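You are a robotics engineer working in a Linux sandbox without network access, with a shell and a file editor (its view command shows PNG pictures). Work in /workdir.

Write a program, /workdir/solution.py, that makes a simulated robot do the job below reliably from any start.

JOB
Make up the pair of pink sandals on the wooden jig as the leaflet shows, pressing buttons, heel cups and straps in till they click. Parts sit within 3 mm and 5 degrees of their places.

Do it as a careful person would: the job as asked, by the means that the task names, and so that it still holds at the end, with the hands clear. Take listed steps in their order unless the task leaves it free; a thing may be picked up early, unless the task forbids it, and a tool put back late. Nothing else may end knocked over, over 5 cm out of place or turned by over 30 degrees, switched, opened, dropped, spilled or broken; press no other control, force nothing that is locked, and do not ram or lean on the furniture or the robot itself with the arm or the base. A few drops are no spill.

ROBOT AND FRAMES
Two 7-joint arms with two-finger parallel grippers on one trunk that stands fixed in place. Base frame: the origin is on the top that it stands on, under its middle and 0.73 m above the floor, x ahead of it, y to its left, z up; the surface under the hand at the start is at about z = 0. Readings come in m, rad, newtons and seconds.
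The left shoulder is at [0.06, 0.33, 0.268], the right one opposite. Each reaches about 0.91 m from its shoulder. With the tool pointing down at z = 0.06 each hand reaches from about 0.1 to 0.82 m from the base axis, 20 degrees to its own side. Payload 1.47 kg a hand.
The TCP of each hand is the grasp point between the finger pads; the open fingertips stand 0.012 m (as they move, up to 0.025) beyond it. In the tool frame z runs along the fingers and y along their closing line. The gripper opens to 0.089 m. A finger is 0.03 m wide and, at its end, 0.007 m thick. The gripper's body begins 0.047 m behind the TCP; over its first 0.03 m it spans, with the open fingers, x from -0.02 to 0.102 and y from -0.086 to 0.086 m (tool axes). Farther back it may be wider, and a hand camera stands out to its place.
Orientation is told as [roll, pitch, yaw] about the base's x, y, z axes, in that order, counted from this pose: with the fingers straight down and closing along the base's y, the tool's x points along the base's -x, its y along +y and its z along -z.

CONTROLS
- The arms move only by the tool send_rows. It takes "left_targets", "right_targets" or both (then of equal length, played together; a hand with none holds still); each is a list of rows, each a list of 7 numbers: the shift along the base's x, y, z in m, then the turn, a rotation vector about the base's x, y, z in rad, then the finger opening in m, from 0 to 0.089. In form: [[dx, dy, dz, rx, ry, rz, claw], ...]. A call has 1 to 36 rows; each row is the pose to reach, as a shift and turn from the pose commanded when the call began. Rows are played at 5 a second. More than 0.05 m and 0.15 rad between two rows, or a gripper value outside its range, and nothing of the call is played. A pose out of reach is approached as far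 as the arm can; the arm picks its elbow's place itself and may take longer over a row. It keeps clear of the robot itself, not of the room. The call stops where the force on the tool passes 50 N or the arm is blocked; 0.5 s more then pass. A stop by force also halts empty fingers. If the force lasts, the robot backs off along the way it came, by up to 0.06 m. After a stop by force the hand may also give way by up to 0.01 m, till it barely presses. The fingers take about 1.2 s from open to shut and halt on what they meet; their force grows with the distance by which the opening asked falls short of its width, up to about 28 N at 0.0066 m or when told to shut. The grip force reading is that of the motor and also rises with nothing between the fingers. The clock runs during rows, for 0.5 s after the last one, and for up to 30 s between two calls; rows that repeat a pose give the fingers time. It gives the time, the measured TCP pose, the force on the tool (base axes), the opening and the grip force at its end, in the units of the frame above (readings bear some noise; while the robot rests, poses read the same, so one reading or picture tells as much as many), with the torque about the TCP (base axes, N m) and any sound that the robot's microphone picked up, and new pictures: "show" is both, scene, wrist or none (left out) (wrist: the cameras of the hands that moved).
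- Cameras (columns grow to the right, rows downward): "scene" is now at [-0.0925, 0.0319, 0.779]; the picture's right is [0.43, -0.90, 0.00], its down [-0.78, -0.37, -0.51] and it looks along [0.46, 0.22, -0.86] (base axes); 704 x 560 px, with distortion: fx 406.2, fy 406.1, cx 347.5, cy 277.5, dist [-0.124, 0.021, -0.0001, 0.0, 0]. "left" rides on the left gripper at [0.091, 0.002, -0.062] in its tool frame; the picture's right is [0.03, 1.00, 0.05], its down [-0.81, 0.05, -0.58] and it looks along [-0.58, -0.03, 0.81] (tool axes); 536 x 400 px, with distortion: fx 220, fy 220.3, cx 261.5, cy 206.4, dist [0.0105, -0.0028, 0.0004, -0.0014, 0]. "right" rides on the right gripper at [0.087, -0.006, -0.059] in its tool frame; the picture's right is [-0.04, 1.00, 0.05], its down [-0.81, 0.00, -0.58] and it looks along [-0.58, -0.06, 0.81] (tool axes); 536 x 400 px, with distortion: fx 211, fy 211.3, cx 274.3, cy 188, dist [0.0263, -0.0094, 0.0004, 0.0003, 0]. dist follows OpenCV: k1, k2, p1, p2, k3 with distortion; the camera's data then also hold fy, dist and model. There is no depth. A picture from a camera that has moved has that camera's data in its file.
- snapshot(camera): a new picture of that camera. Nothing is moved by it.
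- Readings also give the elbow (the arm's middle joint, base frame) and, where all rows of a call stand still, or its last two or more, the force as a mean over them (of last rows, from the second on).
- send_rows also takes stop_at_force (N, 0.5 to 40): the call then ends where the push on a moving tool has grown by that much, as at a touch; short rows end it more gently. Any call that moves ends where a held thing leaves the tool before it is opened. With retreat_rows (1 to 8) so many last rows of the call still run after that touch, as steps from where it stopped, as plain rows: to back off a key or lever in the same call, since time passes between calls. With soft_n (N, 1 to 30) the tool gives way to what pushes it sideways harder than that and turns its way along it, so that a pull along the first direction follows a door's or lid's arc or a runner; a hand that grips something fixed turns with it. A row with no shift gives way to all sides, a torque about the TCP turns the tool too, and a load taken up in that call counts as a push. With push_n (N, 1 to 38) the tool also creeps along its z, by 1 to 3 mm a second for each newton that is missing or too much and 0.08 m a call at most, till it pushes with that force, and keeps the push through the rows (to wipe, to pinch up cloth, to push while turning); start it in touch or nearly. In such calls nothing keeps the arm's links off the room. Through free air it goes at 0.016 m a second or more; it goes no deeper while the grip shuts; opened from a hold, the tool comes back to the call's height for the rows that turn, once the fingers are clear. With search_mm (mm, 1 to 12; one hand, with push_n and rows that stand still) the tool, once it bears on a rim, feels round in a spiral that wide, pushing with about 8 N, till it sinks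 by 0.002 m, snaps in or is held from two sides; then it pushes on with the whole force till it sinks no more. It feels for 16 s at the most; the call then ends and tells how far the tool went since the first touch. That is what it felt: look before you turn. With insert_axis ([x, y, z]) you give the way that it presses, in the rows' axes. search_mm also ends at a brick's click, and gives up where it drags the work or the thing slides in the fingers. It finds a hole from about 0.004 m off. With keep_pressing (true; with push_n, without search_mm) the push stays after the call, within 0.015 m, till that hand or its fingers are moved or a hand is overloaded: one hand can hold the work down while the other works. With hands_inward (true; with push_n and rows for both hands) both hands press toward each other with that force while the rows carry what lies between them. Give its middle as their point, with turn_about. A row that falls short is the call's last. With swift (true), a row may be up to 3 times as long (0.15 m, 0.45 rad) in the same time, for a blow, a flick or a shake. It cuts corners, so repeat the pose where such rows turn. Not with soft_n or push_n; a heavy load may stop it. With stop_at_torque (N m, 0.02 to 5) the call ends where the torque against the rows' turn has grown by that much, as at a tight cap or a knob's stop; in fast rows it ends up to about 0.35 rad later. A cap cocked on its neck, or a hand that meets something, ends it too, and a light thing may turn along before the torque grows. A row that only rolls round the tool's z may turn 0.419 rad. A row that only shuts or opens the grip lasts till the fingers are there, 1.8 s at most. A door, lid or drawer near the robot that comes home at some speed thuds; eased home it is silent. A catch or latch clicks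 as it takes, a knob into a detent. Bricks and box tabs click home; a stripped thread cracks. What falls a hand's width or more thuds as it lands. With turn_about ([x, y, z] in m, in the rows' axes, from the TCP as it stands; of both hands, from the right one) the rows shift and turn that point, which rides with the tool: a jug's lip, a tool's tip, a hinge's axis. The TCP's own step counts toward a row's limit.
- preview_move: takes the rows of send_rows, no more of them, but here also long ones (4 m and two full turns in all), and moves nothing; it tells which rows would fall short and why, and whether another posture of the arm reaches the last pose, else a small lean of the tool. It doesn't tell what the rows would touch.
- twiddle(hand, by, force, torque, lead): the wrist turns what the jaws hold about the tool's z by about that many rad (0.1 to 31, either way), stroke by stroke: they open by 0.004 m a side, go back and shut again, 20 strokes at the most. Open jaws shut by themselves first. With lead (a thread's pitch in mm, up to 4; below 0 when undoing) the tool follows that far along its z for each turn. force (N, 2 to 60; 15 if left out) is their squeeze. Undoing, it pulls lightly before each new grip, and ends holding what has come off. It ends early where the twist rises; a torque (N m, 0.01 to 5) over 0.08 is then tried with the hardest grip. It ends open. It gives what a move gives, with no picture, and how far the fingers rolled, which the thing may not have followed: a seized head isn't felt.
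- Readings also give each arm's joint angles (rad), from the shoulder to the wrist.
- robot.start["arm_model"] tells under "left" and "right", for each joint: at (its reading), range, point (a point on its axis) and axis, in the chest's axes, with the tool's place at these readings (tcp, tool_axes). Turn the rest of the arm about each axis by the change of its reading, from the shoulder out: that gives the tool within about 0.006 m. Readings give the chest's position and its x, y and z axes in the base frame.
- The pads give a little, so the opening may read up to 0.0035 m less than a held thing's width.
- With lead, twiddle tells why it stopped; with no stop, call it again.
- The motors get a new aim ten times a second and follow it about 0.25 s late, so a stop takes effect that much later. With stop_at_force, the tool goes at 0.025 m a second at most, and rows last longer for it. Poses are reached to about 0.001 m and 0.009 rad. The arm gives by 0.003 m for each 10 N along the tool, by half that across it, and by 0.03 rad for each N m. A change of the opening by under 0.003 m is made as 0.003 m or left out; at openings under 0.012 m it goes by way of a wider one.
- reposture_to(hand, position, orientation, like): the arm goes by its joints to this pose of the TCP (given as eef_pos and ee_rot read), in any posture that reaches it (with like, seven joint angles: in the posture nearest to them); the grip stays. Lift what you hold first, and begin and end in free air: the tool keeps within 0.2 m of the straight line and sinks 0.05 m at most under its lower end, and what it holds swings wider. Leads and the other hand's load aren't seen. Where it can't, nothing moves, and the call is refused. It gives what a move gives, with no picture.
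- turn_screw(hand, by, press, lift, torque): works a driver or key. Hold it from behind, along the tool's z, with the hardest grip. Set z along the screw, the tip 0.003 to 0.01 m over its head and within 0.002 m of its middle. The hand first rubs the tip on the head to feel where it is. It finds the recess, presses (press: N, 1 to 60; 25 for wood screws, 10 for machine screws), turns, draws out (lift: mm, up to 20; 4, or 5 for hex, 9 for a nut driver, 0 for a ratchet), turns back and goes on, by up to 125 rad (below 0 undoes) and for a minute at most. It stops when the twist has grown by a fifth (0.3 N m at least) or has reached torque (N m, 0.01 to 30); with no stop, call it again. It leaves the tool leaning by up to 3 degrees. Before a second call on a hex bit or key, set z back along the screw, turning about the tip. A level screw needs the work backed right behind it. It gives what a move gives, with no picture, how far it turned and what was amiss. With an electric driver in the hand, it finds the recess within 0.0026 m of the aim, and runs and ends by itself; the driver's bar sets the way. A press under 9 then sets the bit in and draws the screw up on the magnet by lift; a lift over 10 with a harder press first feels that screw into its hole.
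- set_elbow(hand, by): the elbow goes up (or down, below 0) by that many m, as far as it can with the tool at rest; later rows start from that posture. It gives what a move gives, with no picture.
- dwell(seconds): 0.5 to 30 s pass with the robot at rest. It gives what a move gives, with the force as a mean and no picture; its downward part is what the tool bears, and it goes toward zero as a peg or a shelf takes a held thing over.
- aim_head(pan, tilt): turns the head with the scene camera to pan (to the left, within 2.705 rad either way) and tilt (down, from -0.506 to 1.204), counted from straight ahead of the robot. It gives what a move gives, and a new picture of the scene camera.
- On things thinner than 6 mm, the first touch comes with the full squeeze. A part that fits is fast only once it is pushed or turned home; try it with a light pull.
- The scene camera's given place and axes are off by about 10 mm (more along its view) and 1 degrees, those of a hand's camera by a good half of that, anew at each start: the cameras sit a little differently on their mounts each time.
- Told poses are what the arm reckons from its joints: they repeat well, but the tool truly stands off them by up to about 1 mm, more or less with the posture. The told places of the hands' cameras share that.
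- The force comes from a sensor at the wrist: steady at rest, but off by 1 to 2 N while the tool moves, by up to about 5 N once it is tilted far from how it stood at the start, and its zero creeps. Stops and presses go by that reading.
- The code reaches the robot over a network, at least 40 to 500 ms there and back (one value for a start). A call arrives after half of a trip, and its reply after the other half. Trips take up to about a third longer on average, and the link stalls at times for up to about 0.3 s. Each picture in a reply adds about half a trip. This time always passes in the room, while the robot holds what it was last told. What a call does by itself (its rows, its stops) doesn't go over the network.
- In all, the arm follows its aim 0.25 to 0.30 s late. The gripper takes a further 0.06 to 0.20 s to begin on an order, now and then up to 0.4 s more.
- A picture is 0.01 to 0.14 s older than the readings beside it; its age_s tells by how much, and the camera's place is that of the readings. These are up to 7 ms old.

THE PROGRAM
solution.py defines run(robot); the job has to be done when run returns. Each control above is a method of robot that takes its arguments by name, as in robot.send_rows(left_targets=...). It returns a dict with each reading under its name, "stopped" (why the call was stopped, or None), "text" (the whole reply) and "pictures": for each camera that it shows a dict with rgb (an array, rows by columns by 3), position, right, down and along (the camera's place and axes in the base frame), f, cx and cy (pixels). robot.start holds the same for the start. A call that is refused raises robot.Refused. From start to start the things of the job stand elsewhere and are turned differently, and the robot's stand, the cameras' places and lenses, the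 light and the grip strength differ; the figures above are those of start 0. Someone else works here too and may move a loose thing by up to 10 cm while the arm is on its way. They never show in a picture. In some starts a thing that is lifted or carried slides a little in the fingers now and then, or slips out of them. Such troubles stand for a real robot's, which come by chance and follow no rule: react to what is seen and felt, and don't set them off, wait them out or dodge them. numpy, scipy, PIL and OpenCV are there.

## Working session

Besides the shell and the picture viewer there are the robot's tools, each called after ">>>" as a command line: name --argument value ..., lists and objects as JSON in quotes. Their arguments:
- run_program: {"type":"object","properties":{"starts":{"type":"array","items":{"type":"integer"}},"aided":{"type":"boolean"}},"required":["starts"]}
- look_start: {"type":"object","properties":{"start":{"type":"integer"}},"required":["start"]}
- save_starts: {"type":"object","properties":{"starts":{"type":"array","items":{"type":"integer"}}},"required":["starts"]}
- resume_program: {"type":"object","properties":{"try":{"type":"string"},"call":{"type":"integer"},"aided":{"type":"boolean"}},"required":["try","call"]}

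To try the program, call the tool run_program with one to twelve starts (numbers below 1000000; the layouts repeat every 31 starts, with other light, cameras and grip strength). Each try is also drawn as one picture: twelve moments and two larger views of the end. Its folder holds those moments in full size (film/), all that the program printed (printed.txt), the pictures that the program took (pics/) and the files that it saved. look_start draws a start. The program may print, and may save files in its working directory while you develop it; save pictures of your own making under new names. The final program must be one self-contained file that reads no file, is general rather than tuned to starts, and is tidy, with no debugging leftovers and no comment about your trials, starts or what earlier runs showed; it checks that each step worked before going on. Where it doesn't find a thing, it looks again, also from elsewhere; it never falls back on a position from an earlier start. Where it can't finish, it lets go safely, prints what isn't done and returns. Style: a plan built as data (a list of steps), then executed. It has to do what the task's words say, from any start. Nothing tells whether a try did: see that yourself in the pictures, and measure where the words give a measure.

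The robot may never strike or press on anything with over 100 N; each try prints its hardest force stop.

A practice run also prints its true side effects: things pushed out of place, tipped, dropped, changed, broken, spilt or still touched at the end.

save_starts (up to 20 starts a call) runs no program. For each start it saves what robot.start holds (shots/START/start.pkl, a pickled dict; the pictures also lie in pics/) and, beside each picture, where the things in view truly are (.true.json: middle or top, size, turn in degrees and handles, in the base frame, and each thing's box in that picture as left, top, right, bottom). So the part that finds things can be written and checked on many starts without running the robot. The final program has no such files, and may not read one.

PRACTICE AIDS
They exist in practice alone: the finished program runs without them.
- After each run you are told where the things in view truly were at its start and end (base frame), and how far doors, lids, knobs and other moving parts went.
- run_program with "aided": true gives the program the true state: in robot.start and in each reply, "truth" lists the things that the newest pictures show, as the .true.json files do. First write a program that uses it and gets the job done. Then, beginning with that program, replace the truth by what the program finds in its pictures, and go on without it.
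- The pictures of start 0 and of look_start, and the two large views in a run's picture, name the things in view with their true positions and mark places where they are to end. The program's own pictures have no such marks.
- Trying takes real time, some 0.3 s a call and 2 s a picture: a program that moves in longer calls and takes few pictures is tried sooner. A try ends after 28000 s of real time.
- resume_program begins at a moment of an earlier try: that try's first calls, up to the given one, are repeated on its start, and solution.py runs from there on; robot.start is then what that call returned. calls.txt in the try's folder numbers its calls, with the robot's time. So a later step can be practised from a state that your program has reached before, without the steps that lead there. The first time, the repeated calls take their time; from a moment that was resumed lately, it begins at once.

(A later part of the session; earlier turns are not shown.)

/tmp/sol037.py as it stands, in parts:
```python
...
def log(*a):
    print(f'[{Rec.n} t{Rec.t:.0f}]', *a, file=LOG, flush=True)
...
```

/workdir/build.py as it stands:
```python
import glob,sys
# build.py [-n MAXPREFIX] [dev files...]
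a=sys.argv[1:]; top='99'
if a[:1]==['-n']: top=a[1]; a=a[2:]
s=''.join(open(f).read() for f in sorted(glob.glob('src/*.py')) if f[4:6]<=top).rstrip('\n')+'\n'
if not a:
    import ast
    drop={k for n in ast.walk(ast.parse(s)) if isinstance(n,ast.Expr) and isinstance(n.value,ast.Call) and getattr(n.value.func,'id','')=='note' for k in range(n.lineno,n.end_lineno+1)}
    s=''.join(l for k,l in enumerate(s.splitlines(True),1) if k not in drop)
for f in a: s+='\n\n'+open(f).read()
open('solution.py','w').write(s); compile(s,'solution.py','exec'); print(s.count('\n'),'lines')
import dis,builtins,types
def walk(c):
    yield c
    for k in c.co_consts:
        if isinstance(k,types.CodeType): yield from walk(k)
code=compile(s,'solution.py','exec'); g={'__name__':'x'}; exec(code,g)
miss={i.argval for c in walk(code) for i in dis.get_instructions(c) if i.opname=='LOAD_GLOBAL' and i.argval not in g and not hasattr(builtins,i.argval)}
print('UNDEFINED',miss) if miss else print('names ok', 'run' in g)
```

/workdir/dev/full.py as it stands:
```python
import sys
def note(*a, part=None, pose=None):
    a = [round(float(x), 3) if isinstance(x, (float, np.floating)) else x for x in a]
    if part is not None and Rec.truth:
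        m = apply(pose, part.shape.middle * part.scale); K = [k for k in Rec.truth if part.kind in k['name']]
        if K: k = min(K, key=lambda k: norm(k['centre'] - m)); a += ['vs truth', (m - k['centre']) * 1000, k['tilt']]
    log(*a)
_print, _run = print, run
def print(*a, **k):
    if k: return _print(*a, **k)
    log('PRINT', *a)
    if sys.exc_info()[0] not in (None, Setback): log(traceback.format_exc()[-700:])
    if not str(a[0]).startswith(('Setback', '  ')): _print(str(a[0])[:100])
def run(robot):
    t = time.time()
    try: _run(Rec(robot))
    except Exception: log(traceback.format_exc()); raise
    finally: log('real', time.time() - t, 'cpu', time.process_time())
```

>>> run_program --starts '[186,187,188,189,190,191,192,193,194,195,196,197]'

```text
start 186: the program ran to its end; ended at 1004 s after 796 calls; force stops 0; side effects: none; picture: runs/063_start186/film.png
truly, at the start (base frame, m): left black outsole middle [0.429, 0.542, 0.018], turned 6.0 degrees; left cork midsole middle [0.391, 0.685, 0.006], turned -22.0 degrees; left cream footbed middle [0.473, 0.764, 0.004], turned 152.0 degrees; right black outsole middle [0.363, 0.195, 0.018], turned -11.0 degrees; right cork midsole middle [0.33, 0.114, 0.006], turned -13.0 degrees; right cream footbed middle [0.244, 0.019, 0.004], turned 138.0 degrees; teal cushion button middle [0.253, 0.498, 0.005], turned -126.0 degrees; teal cushion button middle [0.271, 0.614, 0.005], turned 86.0 degrees; pink heel cup middle [0.565, 0.539, 0.026], turned -10.0 degrees; pink buckle strap middle [0.279, 0.418, 0.01], turned 22.0 degrees; pink flower strap middle [0.71, 0.637, 0.01], turned -37.0 degrees; teal cushion button middle [0.297, 0.351, 0.005], turned 119.0 degrees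; teal cushion button middle [0.218, 0.448, 0.005], turned -137.0 degrees; pink heel cup middle [0.152, 0.277, 0.021], turned 123.0 degrees; pink buckle strap middle [0.574, 0.068, 0.01], turned 164.0 degrees; pink flower strap middle [0.583, -0.034, 0.01], turned 38.0 degrees
truly, at the end (base frame, m): left black outsole middle [0.462, 0.425, 0.033], turned -10.0 degrees; left cork midsole middle [0.462, 0.425, 0.03], turned -10.0 degrees; left cream footbed middle [0.461, 0.425, 0.041], turned -10.0 degrees; right black outsole middle [0.44, 0.306, 0.033], turned -11.0 degrees; right cork midsole middle [0.44, 0.305, 0.03], turned -11.0 degrees; right cream footbed middle [0.44, 0.306, 0.041], turned -11.0 degrees; teal cushion button middle [0.48, 0.422, 0.051], turned -25.0 degrees; teal cushion button middle [0.403, 0.436, 0.051], turned -152.0 degrees; pink heel cup middle [0.403, 0.435, 0.059], turned -10.0 degrees; pink buckle strap middle [0.455, 0.429, 0.065], turned -10.0 degrees; pink flower strap middle [0.503, 0.417, 0.059], turned -10.0 degrees; teal cushion button middle [0.382, 0.317, 0.051], turned 76.0 degrees; teal cushion button middle [0.458, 0.302, 0.051], turned -103.0 degrees; pink heel cup middle [0.382, 0.317, 0.059], turned -11.0 degrees; pink buckle strap middle [0.432, 0.304, 0.065], turned -11.0 degrees; pink flower strap middle [0.482, 0.298, 0.059], turned 169.0 degrees
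Setback: stopped in row 3 (left hand): the held thing left the tool; the commanded pose is now the measured one
Both sandals are made up.

start 187: the program ran to its end; ended at 1078 s after 875 calls; force stops 0; side effects: none; picture: runs/063_start187/film.png
truly, at the start (base frame, m): left black outsole middle [0.365, 0.506, 0.016], turned -3.0 degrees; left cork midsole middle [0.256, -0.053, 0.003], turned -176.0 degrees; left cream footbed middle [0.459, 0.723, 0.001], turned -17.0 degrees; right black outsole middle [0.291, 0.192, 0.016], turned -11.0 degrees; right cork midsole middle [0.346, 0.08, 0.003], turned -3.0 degrees; right cream footbed middle [0.433, 0.602, 0.001], turned 141.0 degrees; teal cushion button middle [0.27, 0.397, 0.001], turned 48.0 degrees; teal cushion button middle [0.19, 0.251, 0.001], turned 32.0 degrees; pink heel cup middle [0.564, 0.503, 0.023], turned -9.0 degrees; pink buckle strap middle [0.646, 0.606, 0.024], turned 14.0 degrees; pink flower strap middle [0.6, 0.681, 0.023], turned -9.0 degrees; teal cushion button middle [0.178, 0.131, 0.001], turned -163.0 degrees; teal cushion button middle [0.293, 0.44, 0.001], turned 129.0 degrees; pink heel cup middle [0.262, 0.287, 0.018], turned 168.0 degrees; pink buckle strap middle [0.641, 0.033, 0.006], turned 33.0 degrees; pink flower strap middle [0.622, -0.081, 0.007], turned 141.0 degrees
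truly, at the end (base frame, m): left black outsole middle [0.464, 0.392, 0.03], turned -10.0 degrees; left cork midsole middle [0.464, 0.392, 0.028], turned -10.0 degrees; left cream footbed middle [0.464, 0.392, 0.039], turned -10.0 degrees; right black outsole middle [0.444, 0.269, 0.03], turned -9.0 degrees; right cork midsole middle [0.444, 0.269, 0.028], turned -9.0 degrees; right cream footbed middle [0.445, 0.269, 0.039], turned -9.0 degrees; teal cushion button middle [0.483, 0.39, 0.049], turned -47.0 degrees; pink heel cup middle [0.405, 0.404, 0.058], turned -10.0 degrees; pink buckle strap middle [0.457, 0.397, 0.064], turned 170.0 degrees; pink flower strap middle [0.507, 0.384, 0.058], turned -11.0 degrees; teal cushion button middle [0.404, 0.403, 0.049], turned 48.0 degrees; pink heel cup middle [0.385, 0.279, 0.058], turned -9.0 degrees; pink buckle strap middle [0.437, 0.267, 0.064], turned 171.0 degrees; pink flower strap middle [0.488, 0.263, 0.058], turned 171.0 degrees; finisher leaflet middle [0.556, -0.482, 0.134], turned -99.0 degrees; steel flange middle [0.249, -0.377, 0.002], turned -72.0 degrees
Setback: the flower strap wasn't where it was expected
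Both sandals are made up.

start 188: the program ran to its end; ended at 1017 s after 842 calls; force stops 0; side effects: none; picture: runs/063_start188/film.png
truly, at the start (base frame, m): left black outsole middle [0.327, 0.252, 0.008], turned -10.0 degrees; left cork midsole middle [0.299, -0.208, -0.003], turned -2.0 degrees; left cream footbed middle [0.397, 0.479, -0.005], turned -4.0 degrees; right black outsole middle [0.296, -0.108, 0.008], turned 10.0 degrees; right cork midsole middle [0.384, 0.376, -0.003], turned -34.0 degrees; right cream footbed middle [0.284, -0.313, -0.005], turned -8.0 degrees; teal cushion button middle [0.194, 0.08, -0.005], turned -41.0 degrees; teal cushion button middle [0.143, -0.129, -0.005], turned 73.0 degrees; pink heel cup middle [0.521, 0.266, 0.015], turned -9.0 degrees; pink buckle strap middle [0.627, 0.328, -0.001], turned -122.0 degrees; pink flower strap middle [0.552, 0.431, 0.015], turned -9.0 degrees; teal cushion button middle [0.24, 0.026, -0.005], turned -68.0 degrees; teal cushion button middle [0.133, -0.001, -0.005], turned -35.0 degrees; pink heel cup middle [0.46, -0.12, 0.015], turned -9.0 degrees; pink buckle strap middle [0.571, -0.288, -0.001], turned 104.0 degrees; pink flower strap middle [0.486, -0.319, 0.0], turned 163.0 degrees
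truly, at the end (base frame, m): left black outsole middle [0.42, 0.143, 0.021], turned -8.0 degrees; left cork midsole middle [0.42, 0.143, 0.019], turned -8.0 degrees; left cream footbed middle [0.42, 0.143, 0.03], turned -8.0 degrees; right black outsole middle [0.403, 0.029, 0.021], turned -9.0 degrees; right cork midsole middle [0.403, 0.029, 0.019], turned -9.0 degrees; right cream footbed middle [0.402, 0.029, 0.03], turned -10.0 degrees; teal cushion button middle [0.364, 0.151, 0.039], turned -59.0 degrees; teal cushion button middle [0.347, 0.037, 0.039], turned -1.0 degrees; pink heel cup middle [0.364, 0.151, 0.047], turned -8.0 degrees; pink buckle strap middle [0.413, 0.146, 0.052], turned -8.0 degrees; pink flower strap middle [0.46, 0.136, 0.047], turned -8.0 degrees; teal cushion button middle [0.437, 0.141, 0.039], turned 27.0 degrees; pink heel cup middle [0.347, 0.038, 0.047], turned -10.0 degrees; pink buckle strap middle [0.395, 0.027, 0.052], turned -10.0 degrees; pink flower strap middle [0.442, 0.022, 0.047], turned -10.0 degrees; wooden pressing block middle [0.326, 0.655, 0.024], turned -108.0 degrees
Setback: stopped in row 2 (right hand): the held thing left the tool; the commanded pose is now the measured one
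Setback: stopped in row 6 (left hand): the held thing left the tool; the commanded pose is now the measured one
Both sandals are made up.

start 189: the program ran to its end; ended at 1342 s after 1021 calls; force stops 0; side effects: none; picture: runs/063_start189/film.png
truly, at the start (base frame, m): left black outsole middle [0.32, 0.23, 0.015], turned -157.0 degrees; left cork midsole middle [0.179, 0.684, 0.004], turned -156.0 degrees; left cream footbed middle [0.196, 0.807, 0.002], turned -4.0 degrees; right black outsole middle [0.278, 0.57, 0.015], turned 168.0 degrees; right cork midsole middle [0.323, 0.131, 0.004], turned 4.0 degrees; right cream footbed middle [0.267, -0.007, 0.002], turned 12.0 degrees; teal cushion button middle [0.242, 0.437, 0.002], turned 74.0 degrees; teal cushion button middle [0.125, 0.199, 0.002], turned 171.0 degrees; pink heel cup middle [0.444, 0.609, 0.022], turned 4.0 degrees; pink buckle strap middle [0.517, 0.821, 0.007], turned 21.0 degrees; pink flower strap middle [0.558, 0.72, 0.007], turned -144.0 degrees; teal cushion button middle [0.242, 0.34, 0.002], turned -41.0 degrees; teal cushion button middle [0.189, 0.468, 0.002], turned 167.0 degrees; pink heel cup middle [0.576, 0.139, 0.018], turned -16.0 degrees; pink buckle strap middle [0.185, 0.138, 0.007], turned -90.0 degrees; pink flower strap middle [0.64, 0.049, 0.007], turned 138.0 degrees
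truly, at the end (base frame, m): left black outsole middle [0.373, 0.47, 0.029], turned 4.0 degrees; left cork midsole middle [0.373, 0.47, 0.027], turned 4.0 degrees; left cream footbed middle [0.372, 0.469, 0.038], turned 4.0 degrees; right black outsole middle [0.381, 0.351, 0.029], turned 4.0 degrees; right cork midsole middle [0.381, 0.351, 0.027], turned 4.0 degrees; right cream footbed middle [0.381, 0.35, 0.038], turned 4.0 degrees; teal cushion button middle [0.391, 0.471, 0.047], turned -179.0 degrees; pink heel cup middle [0.315, 0.466, 0.056], turned 4.0 degrees; pink buckle strap middle [0.365, 0.472, 0.061], turned 4.0 degrees; pink flower strap middle [0.414, 0.472, 0.056], turned 4.0 degrees; teal cushion button middle [0.315, 0.466, 0.047], turned 156.0 degrees; pink heel cup middle [0.323, 0.346, 0.056], turned 3.0 degrees; pink buckle strap middle [0.374, 0.347, 0.061], turned -176.0 degrees; pink flower strap middle [0.423, 0.354, 0.056], turned 4.0 degrees; finisher leaflet middle [0.664, -0.356, 0.132], turned -86.0 degrees; yellow sanding drum middle [0.361, -0.205, 0.011], turned -117.0 degrees
Setback: the outsole wasn't where it was expected
Setback: stopped in row 2 (left hand): the held thing left the tool; the commanded pose is now the measured one
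Setback: the fingers didn't close on the footbed
Setback: stopped in row 3 (left hand): the held thing left the tool; the commanded pose is now the measured one
Both sandals are made up.

start 190: the program ran to its end; ended at 1580 s after 1060 calls; force stops 0; side effects: none; picture: runs/063_start190/film.png
truly, at the start (base frame, m): left black outsole middle [0.347, -0.035, 0.012], turned 3.0 degrees; left cork midsole middle [0.207, 0.393, 0.0], turned 15.0 degrees; left cream footbed middle [0.246, 0.506, -0.002], turned 21.0 degrees; right black outsole middle [0.285, 0.295, 0.012], turned -170.0 degrees; right cork midsole middle [0.317, -0.169, 0.0], turned 9.0 degrees; right cream footbed middle [0.355, -0.26, -0.002], turned -8.0 degrees; teal cushion button middle [0.176, 0.152, -0.002], turned 59.0 degrees; teal cushion button middle [0.226, 0.163, -0.002], turned 55.0 degrees; pink heel cup middle [0.419, 0.344, 0.019], turned 9.0 degrees; pink buckle strap middle [0.468, 0.511, 0.003], turned -12.0 degrees; pink flower strap middle [0.396, 0.515, 0.019], turned 9.0 degrees; teal cushion button middle [0.166, 0.225, -0.002], turned -63.0 degrees; teal cushion button middle [0.071, 0.215, -0.002], turned 110.0 degrees; pink heel cup middle [0.596, -0.092, 0.014], turned 117.0 degrees; pink buckle strap middle [0.183, -0.05, 0.003], turned -151.0 degrees; pink flower strap middle [0.61, -0.217, 0.004], turned 171.0 degrees
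truly, at the end (base frame, m): left black outsole middle [0.361, 0.199, 0.026], turned 9.0 degrees; left cork midsole middle [0.361, 0.199, 0.023], turned 9.0 degrees; left cream footbed middle [0.36, 0.199, 0.034], turned 8.0 degrees; right black outsole middle [0.381, 0.083, 0.026], turned 9.0 degrees; right cork midsole middle [0.38, 0.083, 0.023], turned 9.0 degrees; right cream footbed middle [0.38, 0.082, 0.034], turned 9.0 degrees; pink heel cup middle [0.303, 0.191, 0.052], turned 9.0 degrees; pink buckle strap middle [0.353, 0.201, 0.057], turned 9.0 degrees; pink flower strap middle [0.402, 0.205, 0.052], turned 8.0 degrees; teal cushion button middle [0.303, 0.191, 0.044], turned 121.0 degrees; teal cushion button middle [0.323, 0.073, 0.044], turned -110.0 degrees; pink heel cup middle [0.324, 0.072, 0.052], turned 10.0 degrees; pink buckle strap middle [0.374, 0.078, 0.057], turned 10.0 degrees; pink flower strap middle [0.421, 0.089, 0.052], turned -170.0 degrees; blue hand screw middle [0.221, 0.688, 0.033], turned -81.0 degrees; red sanding drum middle [0.29, -0.498, 0.01], turned -33.0 degrees
Setback: the footbed has left the fingers
Setback: stopped in row 1 (left hand): the held thing left the tool; the commanded pose is now the measured one
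Setback: stopped in row 26 (right hand): the held thing left the tool; the commanded pose is now the measured one
Setback: stopped in row 7 (right hand): the held thing left the tool; the commanded pose is now the measured one
Setback: stopped in row 24 (right hand): the held thing left the tool; the commanded pose is now the measured one
Both sandals are made up.

start 191: the program ran to its end; ended at 1489 s after 939 calls; force stops 0; side effects: none; picture: runs/063_start191/film.png
truly, at the start (base frame, m): left black outsole middle [0.334, 0.156, 0.011], turned -13.0 degrees; left cork midsole middle [0.338, 0.272, 0.0], turned 11.0 degrees; left cream footbed middle [0.35, 0.379, -0.002], turned -18.0 degrees; right black outsole middle [0.244, -0.197, 0.011], turned -18.0 degrees; right cork midsole middle [0.137, -0.019, 0.0], turned -111.0 degrees; right cream footbed middle [0.234, -0.369, -0.002], turned -20.0 degrees; teal cushion button middle [0.147, 0.116, -0.002], turned 88.0 degrees; teal cushion button middle [0.164, 0.283, -0.002], turned -115.0 degrees; pink heel cup middle [0.722, 0.269, 0.013], turned 72.0 degrees; pink buckle strap middle [0.624, 0.207, 0.003], turned -174.0 degrees; pink flower strap middle [0.547, 0.313, 0.018], turned -13.0 degrees; teal cushion button middle [0.185, -0.261, -0.002], turned -156.0 degrees; teal cushion button middle [0.256, -0.046, -0.002], turned 108.0 degrees; pink heel cup middle [0.457, -0.366, 0.013], turned -49.0 degrees; pink buckle strap middle [0.534, -0.444, 0.003], turned -174.0 degrees; pink flower strap middle [0.292, -0.289, 0.003], turned -161.0 degrees
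truly, at the end (base frame, m): left black outsole middle [0.397, 0.034, 0.024], turned -14.0 degrees; left cork midsole middle [0.397, 0.034, 0.022], turned -14.0 degrees; left cream footbed middle [0.397, 0.034, 0.033], turned -14.0 degrees; right black outsole middle [0.374, -0.078, 0.024], turned -13.0 degrees; right cork midsole middle [0.373, -0.078, 0.022], turned -12.0 degrees; right cream footbed middle [0.374, -0.078, 0.033], turned -13.0 degrees; teal cushion button middle [0.414, 0.03, 0.042], turned -166.0 degrees; teal cushion button middle [0.343, 0.048, 0.042], turned 112.0 degrees; pink heel cup middle [0.343, 0.047, 0.05], turned -14.0 degrees; pink buckle strap middle [0.391, 0.038, 0.055], turned -13.0 degrees; pink flower strap middle [0.436, 0.024, 0.05], turned -13.0 degrees; teal cushion button middle [0.319, -0.066, 0.042], turned -167.0 degrees; teal cushion button middle [0.391, -0.082, 0.042], turned -53.0 degrees; pink heel cup middle [0.319, -0.066, 0.05], turned -13.0 degrees; pink buckle strap middle [0.367, -0.079, 0.055], turned -13.0 degrees; pink flower strap middle [0.413, -0.086, 0.05], turned -13.0 degrees
Setback: the outsole wasn't where it was expected
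Setback: stopped in row 3 (right hand): the held thing left the tool; the commanded pose is now the measured one
Both sandals are made up.

start 192: the program ran to its end; ended at 1047 s after 868 calls; force stops 1, the hardest at 59 N; side effects: none; picture: runs/063_start192/film.png
truly, at the start (base frame, m): left black outsole middle [0.363, 0.556, 0.016], turned 14.0 degrees; left cork midsole middle [0.337, 0.671, 0.004], turned 3.0 degrees; left cream footbed middle [0.4, 0.761, 0.002], turned -11.0 degrees; right black outsole middle [0.323, 0.217, 0.016], turned 3.0 degrees; right cork midsole middle [0.303, 0.074, 0.004], turned -15.0 degrees; right cream footbed middle [0.232, -0.038, 0.002], turned 12.0 degrees; teal cushion button middle [0.203, 0.429, 0.003], turned -137.0 degrees; teal cushion button middle [0.161, 0.365, 0.003], turned 85.0 degrees; pink heel cup middle [0.506, 0.565, 0.023], turned -6.0 degrees; pink buckle strap middle [0.197, 0.571, 0.007], turned 74.0 degrees; pink flower strap middle [0.601, 0.655, 0.008], turned -111.0 degrees; teal cushion button middle [0.182, 0.233, 0.003], turned 69.0 degrees; teal cushion button middle [0.254, 0.469, 0.003], turned 56.0 degrees; pink heel cup middle [0.539, -0.025, 0.019], turned 147.0 degrees; pink buckle strap middle [0.434, -0.068, 0.007], turned -2.0 degrees; pink flower strap middle [0.532, 0.091, 0.008], turned -97.0 degrees
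truly, at the end (base frame, m): left black outsole middle [0.414, 0.442, 0.03], turned -5.0 degrees; left cork midsole middle [0.415, 0.442, 0.027], turned -5.0 degrees; left cream footbed middle [0.414, 0.441, 0.038], turned -5.0 degrees; right black outsole middle [0.401, 0.322, 0.03], turned -6.0 degrees; right cork midsole middle [0.4, 0.322, 0.027], turned -6.0 degrees; right cream footbed middle [0.4, 0.322, 0.038], turned -6.0 degrees; teal cushion button middle [0.433, 0.44, 0.048], turned 60.0 degrees; pink heel cup middle [0.357, 0.447, 0.056], turned -5.0 degrees; pink buckle strap middle [0.407, 0.445, 0.062], turned -6.0 degrees; pink flower strap middle [0.456, 0.437, 0.056], turned -5.0 degrees; teal cushion button middle [0.343, 0.328, 0.048], turned -70.0 degrees; teal cushion button middle [0.357, 0.448, 0.048], turned 37.0 degrees; pink heel cup middle [0.343, 0.328, 0.056], turned -6.0 degrees; pink buckle strap middle [0.393, 0.32, 0.062], turned -6.0 degrees; pink flower strap middle [0.442, 0.318, 0.056], turned -6.0 degrees; finisher leaflet middle [0.562, -0.423, 0.133], turned -96.0 degrees
Setback: stopped in row 1 (left hand): the held thing left the tool; the commanded pose is now the measured one
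Both sandals are made up.

start 193: the program ran to its end; ended at 959 s after 849 calls; force stops 0; side effects: none; picture: runs/063_start193/film.png
truly, at the start (base frame, m): left black outsole middle [0.347, 0.242, 0.014], turned 33.0 degrees; left cork midsole middle [0.254, 0.14, 0.003], turned 179.0 degrees; left cream footbed middle [0.339, 0.808, 0.001], turned -11.0 degrees; right black outsole middle [0.338, 0.581, 0.014], turned -14.0 degrees; right cork midsole middle [0.304, 0.023, 0.003], turned -1.0 degrees; right cream footbed middle [0.328, 0.677, 0.001], turned 168.0 degrees; teal cushion button middle [0.185, 0.552, 0.001], turned 5.0 degrees; teal cushion button middle [0.269, 0.425, 0.001], turned -91.0 degrees; pink heel cup middle [0.501, 0.612, 0.021], turned -4.0 degrees; pink buckle strap middle [0.511, 0.689, 0.026], turned -4.0 degrees; pink flower strap middle [0.569, 0.717, 0.009], turned 22.0 degrees; teal cushion button middle [0.192, 0.409, 0.001], turned -139.0 degrees; teal cushion button middle [0.196, 0.361, 0.001], turned 75.0 degrees; pink heel cup middle [0.562, 0.088, 0.016], turned 63.0 degrees; pink buckle strap middle [0.475, 0.14, 0.026], turned -4.0 degrees; pink flower strap middle [0.562, 0.004, 0.006], turned -136.0 degrees
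truly, at the end (base frame, m): left black outsole middle [0.411, 0.476, 0.027], turned -4.0 degrees; left cork midsole middle [0.411, 0.476, 0.025], turned -4.0 degrees; left cream footbed middle [0.41, 0.476, 0.035], turned -3.0 degrees; right black outsole middle [0.404, 0.365, 0.027], turned -4.0 degrees; right cork midsole middle [0.404, 0.365, 0.025], turned -4.0 degrees; right cream footbed middle [0.404, 0.365, 0.035], turned -4.0 degrees; teal cushion button middle [0.356, 0.48, 0.044], turned -66.0 degrees; teal cushion button middle [0.428, 0.475, 0.044], turned 113.0 degrees; pink heel cup middle [0.356, 0.479, 0.052], turned -3.0 degrees; pink buckle strap middle [0.404, 0.479, 0.057], turned 177.0 degrees; pink flower strap middle [0.45, 0.473, 0.052], turned -3.0 degrees; teal cushion button middle [0.421, 0.363, 0.044], turned -61.0 degrees; pink heel cup middle [0.349, 0.368, 0.052], turned -4.0 degrees; pink buckle strap middle [0.397, 0.362, 0.057], turned -4.0 degrees; pink flower strap middle [0.443, 0.363, 0.052], turned -4.0 degrees; finisher leaflet middle [0.591, -0.378, 0.123], turned -94.0 degrees
Setback: stopped in row 4 (left hand): the held thing left the tool; the commanded pose is now the measured one
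Setback: the flower strap has left the fingers
Both sandals are made up.

start 194: the program ran to its end; ended at 1089 s after 803 calls; force stops 0; side effects: none; picture: runs/063_start194/film.png
truly, at the start (base frame, m): left black outsole middle [0.273, 0.434, 0.019], turned 24.0 degrees; left cork midsole middle [0.407, 0.552, 0.007], turned -11.0 degrees; left cream footbed middle [0.241, -0.106, 0.005], turned -178.0 degrees; right black outsole middle [0.369, 0.101, 0.019], turned -17.0 degrees; right cork midsole middle [0.355, -0.009, 0.007], turned -10.0 degrees; right cream footbed middle [0.404, 0.663, 0.005], turned 157.0 degrees; teal cushion button middle [0.519, 0.407, 0.005], turned 88.0 degrees; teal cushion button middle [0.41, 0.414, 0.005], turned 122.0 degrees; pink heel cup middle [0.577, 0.431, 0.026], turned -11.0 degrees; pink buckle strap middle [0.794, 0.536, 0.01], turned 2.0 degrees; pink flower strap middle [0.711, 0.519, 0.01], turned 173.0 degrees; teal cushion button middle [0.215, 0.26, 0.005], turned 99.0 degrees; teal cushion button middle [0.294, 0.343, 0.005], turned 169.0 degrees; pink heel cup middle [0.506, 0.06, 0.026], turned -11.0 degrees; pink buckle strap middle [0.546, -0.056, 0.027], turned -18.0 degrees; pink flower strap middle [0.606, -0.147, 0.01], turned 72.0 degrees
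truly, at the end (base frame, m): left black outsole middle [0.474, 0.321, 0.034], turned -10.0 degrees; left cork midsole middle [0.474, 0.322, 0.031], turned -10.0 degrees; left cream footbed middle [0.474, 0.321, 0.042], turned -10.0 degrees; right black outsole middle [0.452, 0.199, 0.034], turned -10.0 degrees; right cork midsole middle [0.452, 0.199, 0.031], turned -10.0 degrees; right cream footbed middle [0.452, 0.199, 0.042], turned -11.0 degrees; teal cushion button middle [0.493, 0.318, 0.052], turned -43.0 degrees; teal cushion button middle [0.415, 0.333, 0.052], turned -104.0 degrees; pink heel cup middle [0.415, 0.332, 0.061], turned -10.0 degrees; pink buckle strap middle [0.467, 0.325, 0.067], turned 170.0 degrees; pink flower strap middle [0.517, 0.313, 0.061], turned 170.0 degrees; teal cushion button middle [0.392, 0.209, 0.052], turned -12.0 degrees; pink heel cup middle [0.393, 0.21, 0.061], turned -10.0 degrees; pink buckle strap middle [0.445, 0.198, 0.067], turned -11.0 degrees; pink flower strap middle [0.495, 0.192, 0.061], turned 170.0 degrees; finisher leaflet middle [0.546, -0.555, 0.138], turned -101.0 degrees
Setback: the fingers didn't close on the outsole
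Both sandals are made up.

start 195: the program ran to its end; ended at 1356 s after 917 calls; force stops 0; side effects: none; picture: runs/063_start195/film.png
truly, at the start (base frame, m): left black outsole middle [0.299, 0.581, 0.011], turned -4.0 degrees; left cork midsole middle [0.237, 0.675, 0.0], turned -14.0 degrees; left cream footbed middle [0.409, 0.782, -0.002], turned 0.0 degrees; right black outsole middle [0.338, 0.217, 0.011], turned -8.0 degrees; right cork midsole middle [0.296, 0.092, 0.0], turned -1.0 degrees; right cream footbed middle [0.281, 0.008, -0.002], turned -18.0 degrees; teal cushion button middle [0.232, 0.381, -0.002], turned -136.0 degrees; teal cushion button middle [0.141, 0.491, -0.002], turned 3.0 degrees; pink heel cup middle [0.711, 0.641, 0.013], turned -81.0 degrees; pink buckle strap middle [0.616, 0.615, 0.002], turned 165.0 degrees; pink flower strap middle [0.635, 0.774, 0.003], turned 25.0 degrees; teal cushion button middle [0.172, 0.37, -0.002], turned 144.0 degrees; teal cushion button middle [0.177, 0.304, -0.002], turned -39.0 degrees; pink heel cup middle [0.474, 0.182, 0.018], turned -8.0 degrees; pink buckle strap middle [0.619, 0.065, 0.002], turned -69.0 degrees; pink flower strap middle [0.457, 0.016, 0.018], turned -8.0 degrees
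truly, at the end (base frame, m): left black outsole middle [0.428, 0.444, 0.024], turned -7.0 degrees; left cork midsole middle [0.428, 0.444, 0.022], turned -6.0 degrees; left cream footbed middle [0.428, 0.444, 0.033], turned -6.0 degrees; right black outsole middle [0.412, 0.329, 0.024], turned -7.0 degrees; right cork midsole middle [0.412, 0.329, 0.022], turned -7.0 degrees; right cream footbed middle [0.411, 0.329, 0.033], turned -7.0 degrees; teal cushion button middle [0.446, 0.442, 0.042], turned 55.0 degrees; teal cushion button middle [0.372, 0.451, 0.042], turned 180.0 degrees; pink heel cup middle [0.373, 0.45, 0.05], turned -6.0 degrees; pink buckle strap middle [0.422, 0.448, 0.055], turned -7.0 degrees; pink flower strap middle [0.469, 0.439, 0.05], turned 174.0 degrees; teal cushion button middle [0.356, 0.336, 0.042], turned -159.0 degrees; pink heel cup middle [0.356, 0.335, 0.05], turned -7.0 degrees; pink buckle strap middle [0.404, 0.327, 0.055], turned -7.0 degrees; pink flower strap middle [0.451, 0.324, 0.05], turned -7.0 degrees; finisher leaflet middle [0.548, -0.422, 0.118], turned -98.0 degrees
Both sandals are made up.

start 196: the program ran to its end; ended at 1375 s after 1057 calls; force stops 0; side effects: none; picture: runs/063_start196/film.png
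truly, at the start (base frame, m): left black outsole middle [0.36, 0.487, 0.016], turned -6.0 degrees; left cork midsole middle [0.244, 0.034, 0.005], turned 6.0 degrees; left cream footbed middle [0.469, 0.684, 0.003], turned 5.0 degrees; right black outsole middle [0.31, 0.14, 0.016], turned -11.0 degrees; right cork midsole middle [0.374, 0.581, 0.005], turned -11.0 degrees; right cream footbed middle [0.294, -0.104, 0.003], turned -12.0 degrees; teal cushion button middle [0.275, 0.389, 0.003], turned 74.0 degrees; teal cushion button middle [0.201, 0.461, 0.003], turned -115.0 degrees; pink heel cup middle [0.557, 0.476, 0.023], turned -10.0 degrees; pink buckle strap middle [0.577, 0.555, 0.029], turned -10.0 degrees; pink flower strap middle [0.676, 0.631, 0.008], turned -137.0 degrees; teal cushion button middle [0.201, 0.365, 0.003], turned -123.0 degrees; teal cushion button middle [0.162, 0.303, 0.003], turned -161.0 degrees; pink heel cup middle [0.649, -0.06, 0.019], turned -84.0 degrees; pink buckle strap middle [0.48, 0.013, 0.029], turned -10.0 degrees; pink flower strap middle [0.648, -0.141, 0.008], turned -10.0 degrees
truly, at the end (base frame, m): left black outsole middle [0.454, 0.357, 0.03], turned -11.0 degrees; left cork midsole middle [0.454, 0.358, 0.028], turned -10.0 degrees; left cream footbed middle [0.453, 0.358, 0.039], turned -10.0 degrees; right black outsole middle [0.433, 0.242, 0.03], turned -11.0 degrees; right cork midsole middle [0.433, 0.242, 0.028], turned -11.0 degrees; right cream footbed middle [0.433, 0.242, 0.039], turned -11.0 degrees; teal cushion button middle [0.471, 0.355, 0.048], turned -111.0 degrees; teal cushion button middle [0.397, 0.368, 0.048], turned 51.0 degrees; pink heel cup middle [0.397, 0.368, 0.056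], turned -10.0 degrees; pink buckle strap middle [0.447, 0.362, 0.062], turned -10.0 degrees; pink flower strap middle [0.494, 0.35, 0.056], turned -10.0 degrees; teal cushion button middle [0.377, 0.252, 0.048], turned 56.0 degrees; pink heel cup middle [0.377, 0.252, 0.056], turned -11.0 degrees; pink buckle strap middle [0.426, 0.24, 0.062], turned -10.0 degrees; pink flower strap middle [0.474, 0.235, 0.056], turned -11.0 degrees; finisher leaflet middle [0.536, -0.515, 0.14], turned -100.0 degrees
Setback: the arm fell short
Setback: the arm fell short
Setback: the left arm finds no way down
Setback: the left arm finds no way down
Setback: the button had to be pushed into the open
Setback: the button had to be pushed into the open
Both sandals are made up.

start 197: the program ran to its end; ended at 1203 s after 913 calls; force stops 0; side effects: none; picture: runs/063_start197/film.png
truly, at the start (base frame, m): left black outsole middle [0.379, 0.204, 0.012], turned 167.0 degrees; left cork midsole middle [0.448, 0.626, 0.0], turned -10.0 degrees; left cream footbed middle [0.525, 0.767, -0.002], turned -126.0 degrees; right black outsole middle [0.441, 0.533, 0.012], turned 160.0 degrees; right cork midsole middle [0.283, 0.064, 0.0], turned -11.0 degrees; right cream footbed middle [0.186, -0.026, -0.002], turned -22.0 degrees; teal cushion button middle [0.337, 0.424, -0.002], turned -136.0 degrees; teal cushion button middle [0.203, 0.441, -0.002], turned -18.0 degrees; pink heel cup middle [0.596, 0.515, 0.02], turned -13.0 degrees; pink buckle strap middle [0.664, 0.773, 0.003], turned -93.0 degrees; pink flower strap middle [0.64, 0.689, 0.019], turned -13.0 degrees; teal cushion button middle [0.286, 0.505, -0.002], turned 49.0 degrees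; teal cushion button middle [0.187, 0.375, -0.002], turned -92.0 degrees; pink heel cup middle [0.628, 0.037, 0.015], turned -24.0 degrees; pink buckle strap middle [0.501, 0.061, 0.025], turned -13.0 degrees; pink flower strap middle [0.649, -0.08, 0.004], turned -52.0 degrees
truly, at the end (base frame, m): left black outsole middle [0.49, 0.409, 0.027], turned -12.0 degrees; left cork midsole middle [0.49, 0.409, 0.024], turned -12.0 degrees; left cream footbed middle [0.49, 0.409, 0.036], turned -12.0 degrees; right black outsole middle [0.465, 0.286, 0.027], turned -12.0 degrees; right cork midsole middle [0.465, 0.286, 0.024], turned -12.0 degrees; right cream footbed middle [0.465, 0.286, 0.036], turned -12.0 degrees; teal cushion button middle [0.509, 0.406, 0.046], turned -58.0 degrees; pink heel cup middle [0.431, 0.422, 0.054], turned -12.0 degrees; pink buckle strap middle [0.484, 0.414, 0.06], turned -12.0 degrees; pink flower strap middle [0.533, 0.4, 0.054], turned 168.0 degrees; teal cushion button middle [0.431, 0.422, 0.046], turned 115.0 degrees; teal cushion button middle [0.407, 0.298, 0.045], turned -106.0 degrees; pink heel cup middle [0.407, 0.298, 0.054], turned -12.0 degrees; pink buckle strap middle [0.458, 0.284, 0.06], turned -12.0 degrees; pink flower strap middle [0.508, 0.277, 0.054], turned 168.0 degrees; finisher leaflet middle [0.536, -0.469, 0.121], turned -103.0 degrees
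Setback: stopped in row 9 (left hand): the held thing left the tool; the commanded pose is now the measured one
Setback: the buckle strap wasn't where it was expected
Both sandals are made up.
```

View /workdir/runs/063_start187/film.png

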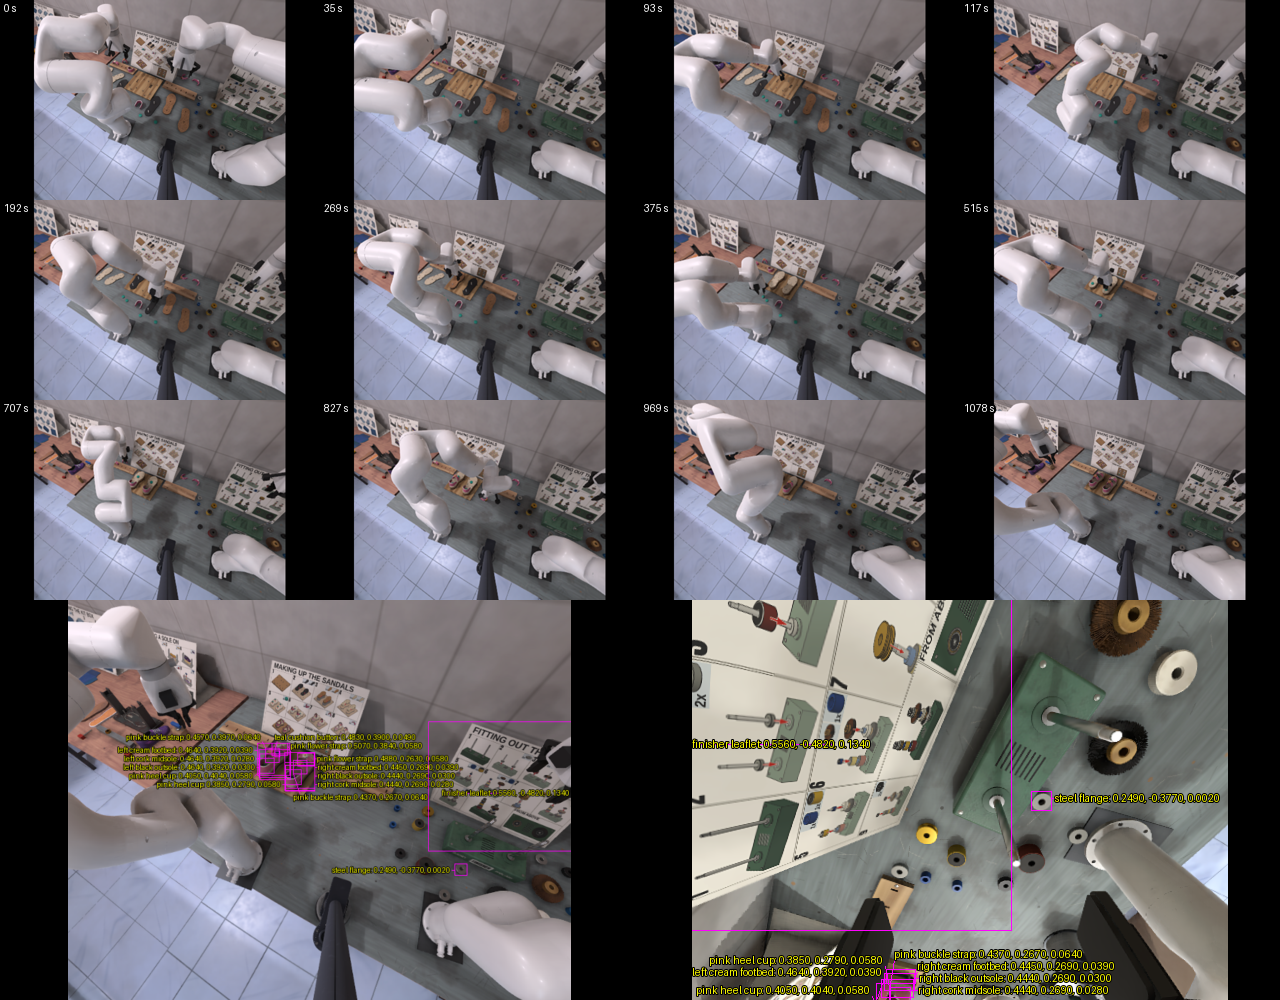

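```bash
cd /workdir; ls runs/063_start192 runs/063_start192/pics | head -14; ls runs/063_start192/pics | wc -l; grep -v "send_rows$\|snapshot$\|preview_move$" runs/063_start192/calls.txt | head
```

```text
runs/063_start192:
calls.txt
film
film.png
pics
printed.txt
solution.py

runs/063_start192/pics:
000_left.json
000_left.png
000_right.json
000_right.png
000_scene.json
328
15 14.4 s set_elbow
46 44.6 s set_elbow
68 86.4 s set_elbow
73 91.1 s set_elbow
90 112.4 s set_elbow
423 494.1 s set_elbow
435 515.0 s set_elbow
508 600.0 s set_elbow
726 880.5 s set_elbow
```

```bash
cd /workdir && cat > ends.py <<'E'
import glob,sys,cv2,numpy as np
ims=[]
for r in sorted(glob.glob(f'runs/{sys.argv[1]}_*')):
    im=cv2.imread(sorted(glob.glob(r+'/pics/*.png'),key=lambda f:int(f.split('/')[-1].split('_')[0]))[-1])[:330]
    cv2.putText(im,r[-3:],(4,20),0,.7,(0,255,255),2);ims.append(im)
ims+=[ims[0]*0]*(-len(ims)%3)
cv2.imwrite('v/a.png',np.vstack([np.hstack(ims[i:i+3]) for i in range(0,len(ims),3)]))
E
python ends.py 063
```

```text
(no output)
```

View /workdir/v/a.png

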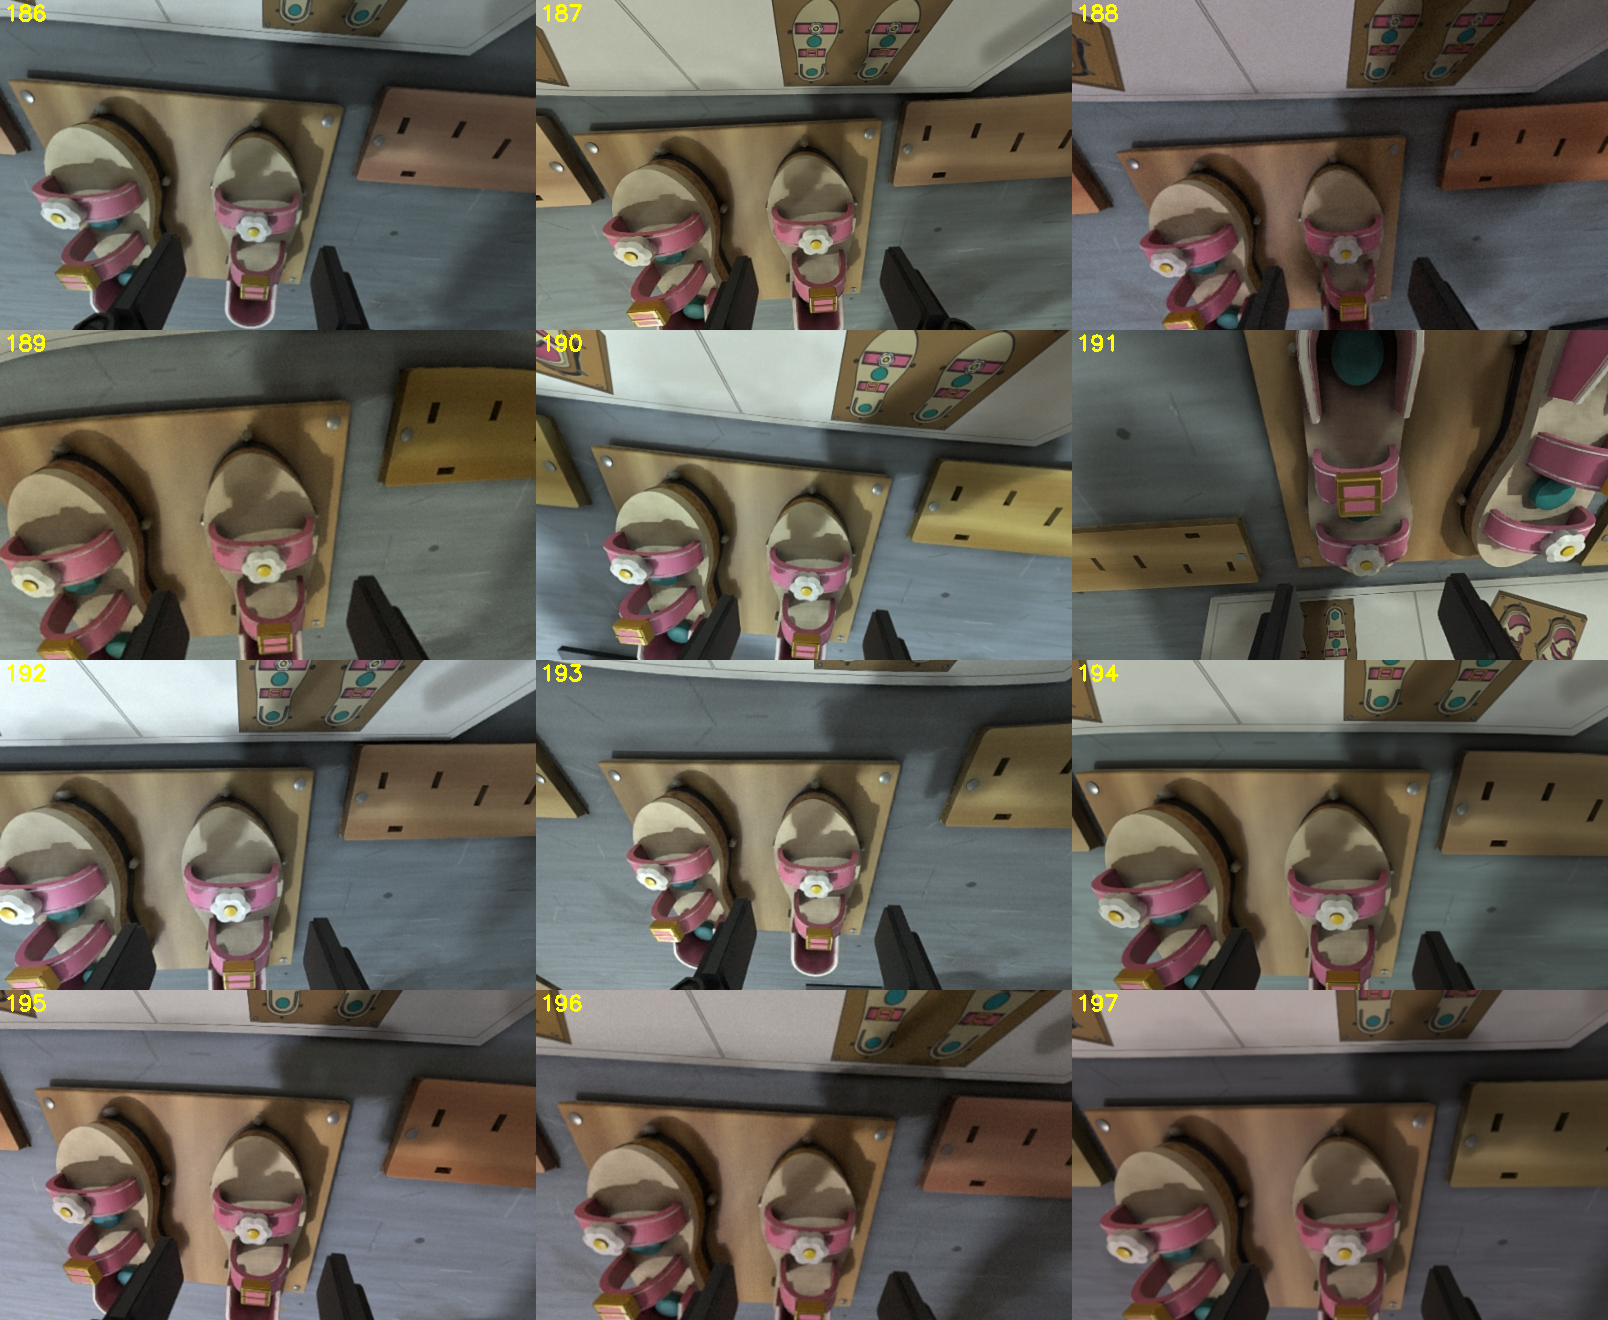

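```bash
cd /workdir && cat > ends2.py <<'E'
import glob,sys,cv2,numpy as np
ims=[]
for r in sorted(glob.glob(f'runs/{sys.argv[1]}_*')):
    F=sorted(glob.glob(r+'/pics/*.png'),key=lambda f:int(f.split('/')[-1].split('_')[0]));best=(-1,)
    for f in F[len(F)*45//100:]:
        im=cv2.imread(f);b,g,rr=np.log(cv2.blur(im,(3,3))+10.).transpose(2,0,1)
        n,lab,st,c=cv2.connectedComponentsWithStats(((g-rr>.42)&(abs(b-g)<.22)).astype('u1'))
        ok=[k for k in range(1,n) if st[k,4]>60 and np.median((rr-b)[(cv2.dilate((lab==k).astype('u1'),np.ones((13,13)))>0)&(lab!=k)])>0.02]
        a=sorted(st[ok,4])[::-1]
        if len(a)>=4 and a[3]>best[0]: best=(a[3],im,f)
    im=cv2.resize(best[1],(402,300)) if best[0]>0 else np.zeros((300,402,3),'u1')
    cv2.putText(im,r[-3:],(4,20),0,.7,(0,255,255),2);ims.append(im)
ims+=[ims[0]*0]*(-len(ims)%4)
cv2.imwrite('v/a.png',np.vstack([np.hstack(ims[i:i+4]) for i in range(0,len(ims),4)]))
E
python ends2.py 063
```

```text
(no output)
```

View /workdir/v/a.png

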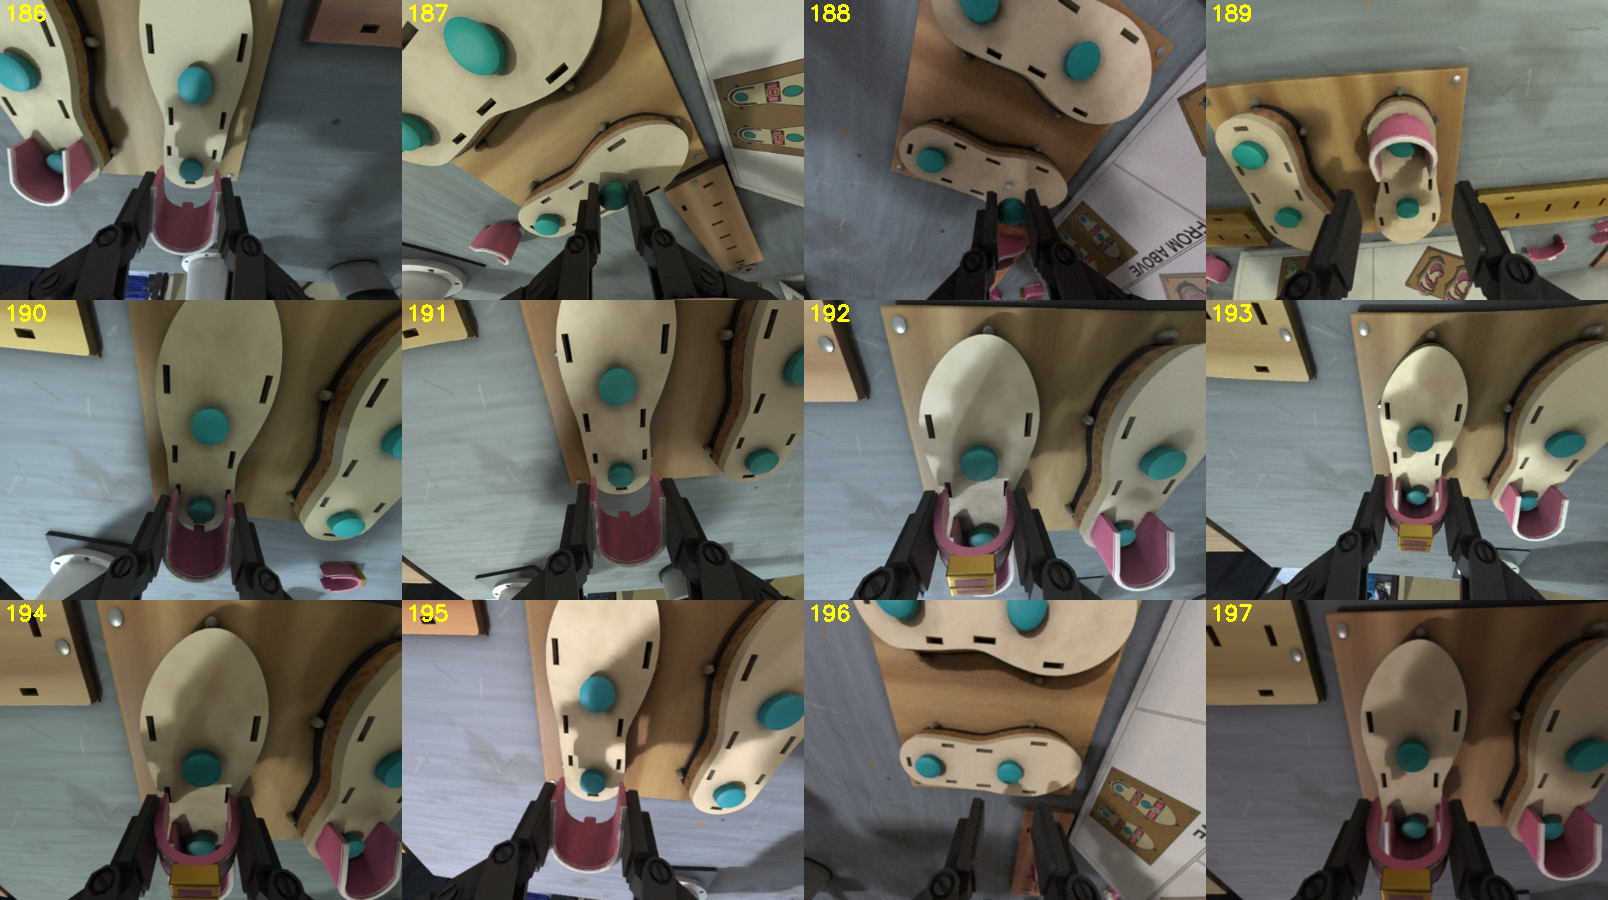

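```bash
cd /workdir; python build.py dev/rec.py dev/full.py; df -h /workdir | tail -1
```

```text
2117 lines
names ok True
/dev/vda        252G   24G   58G  30% /
```

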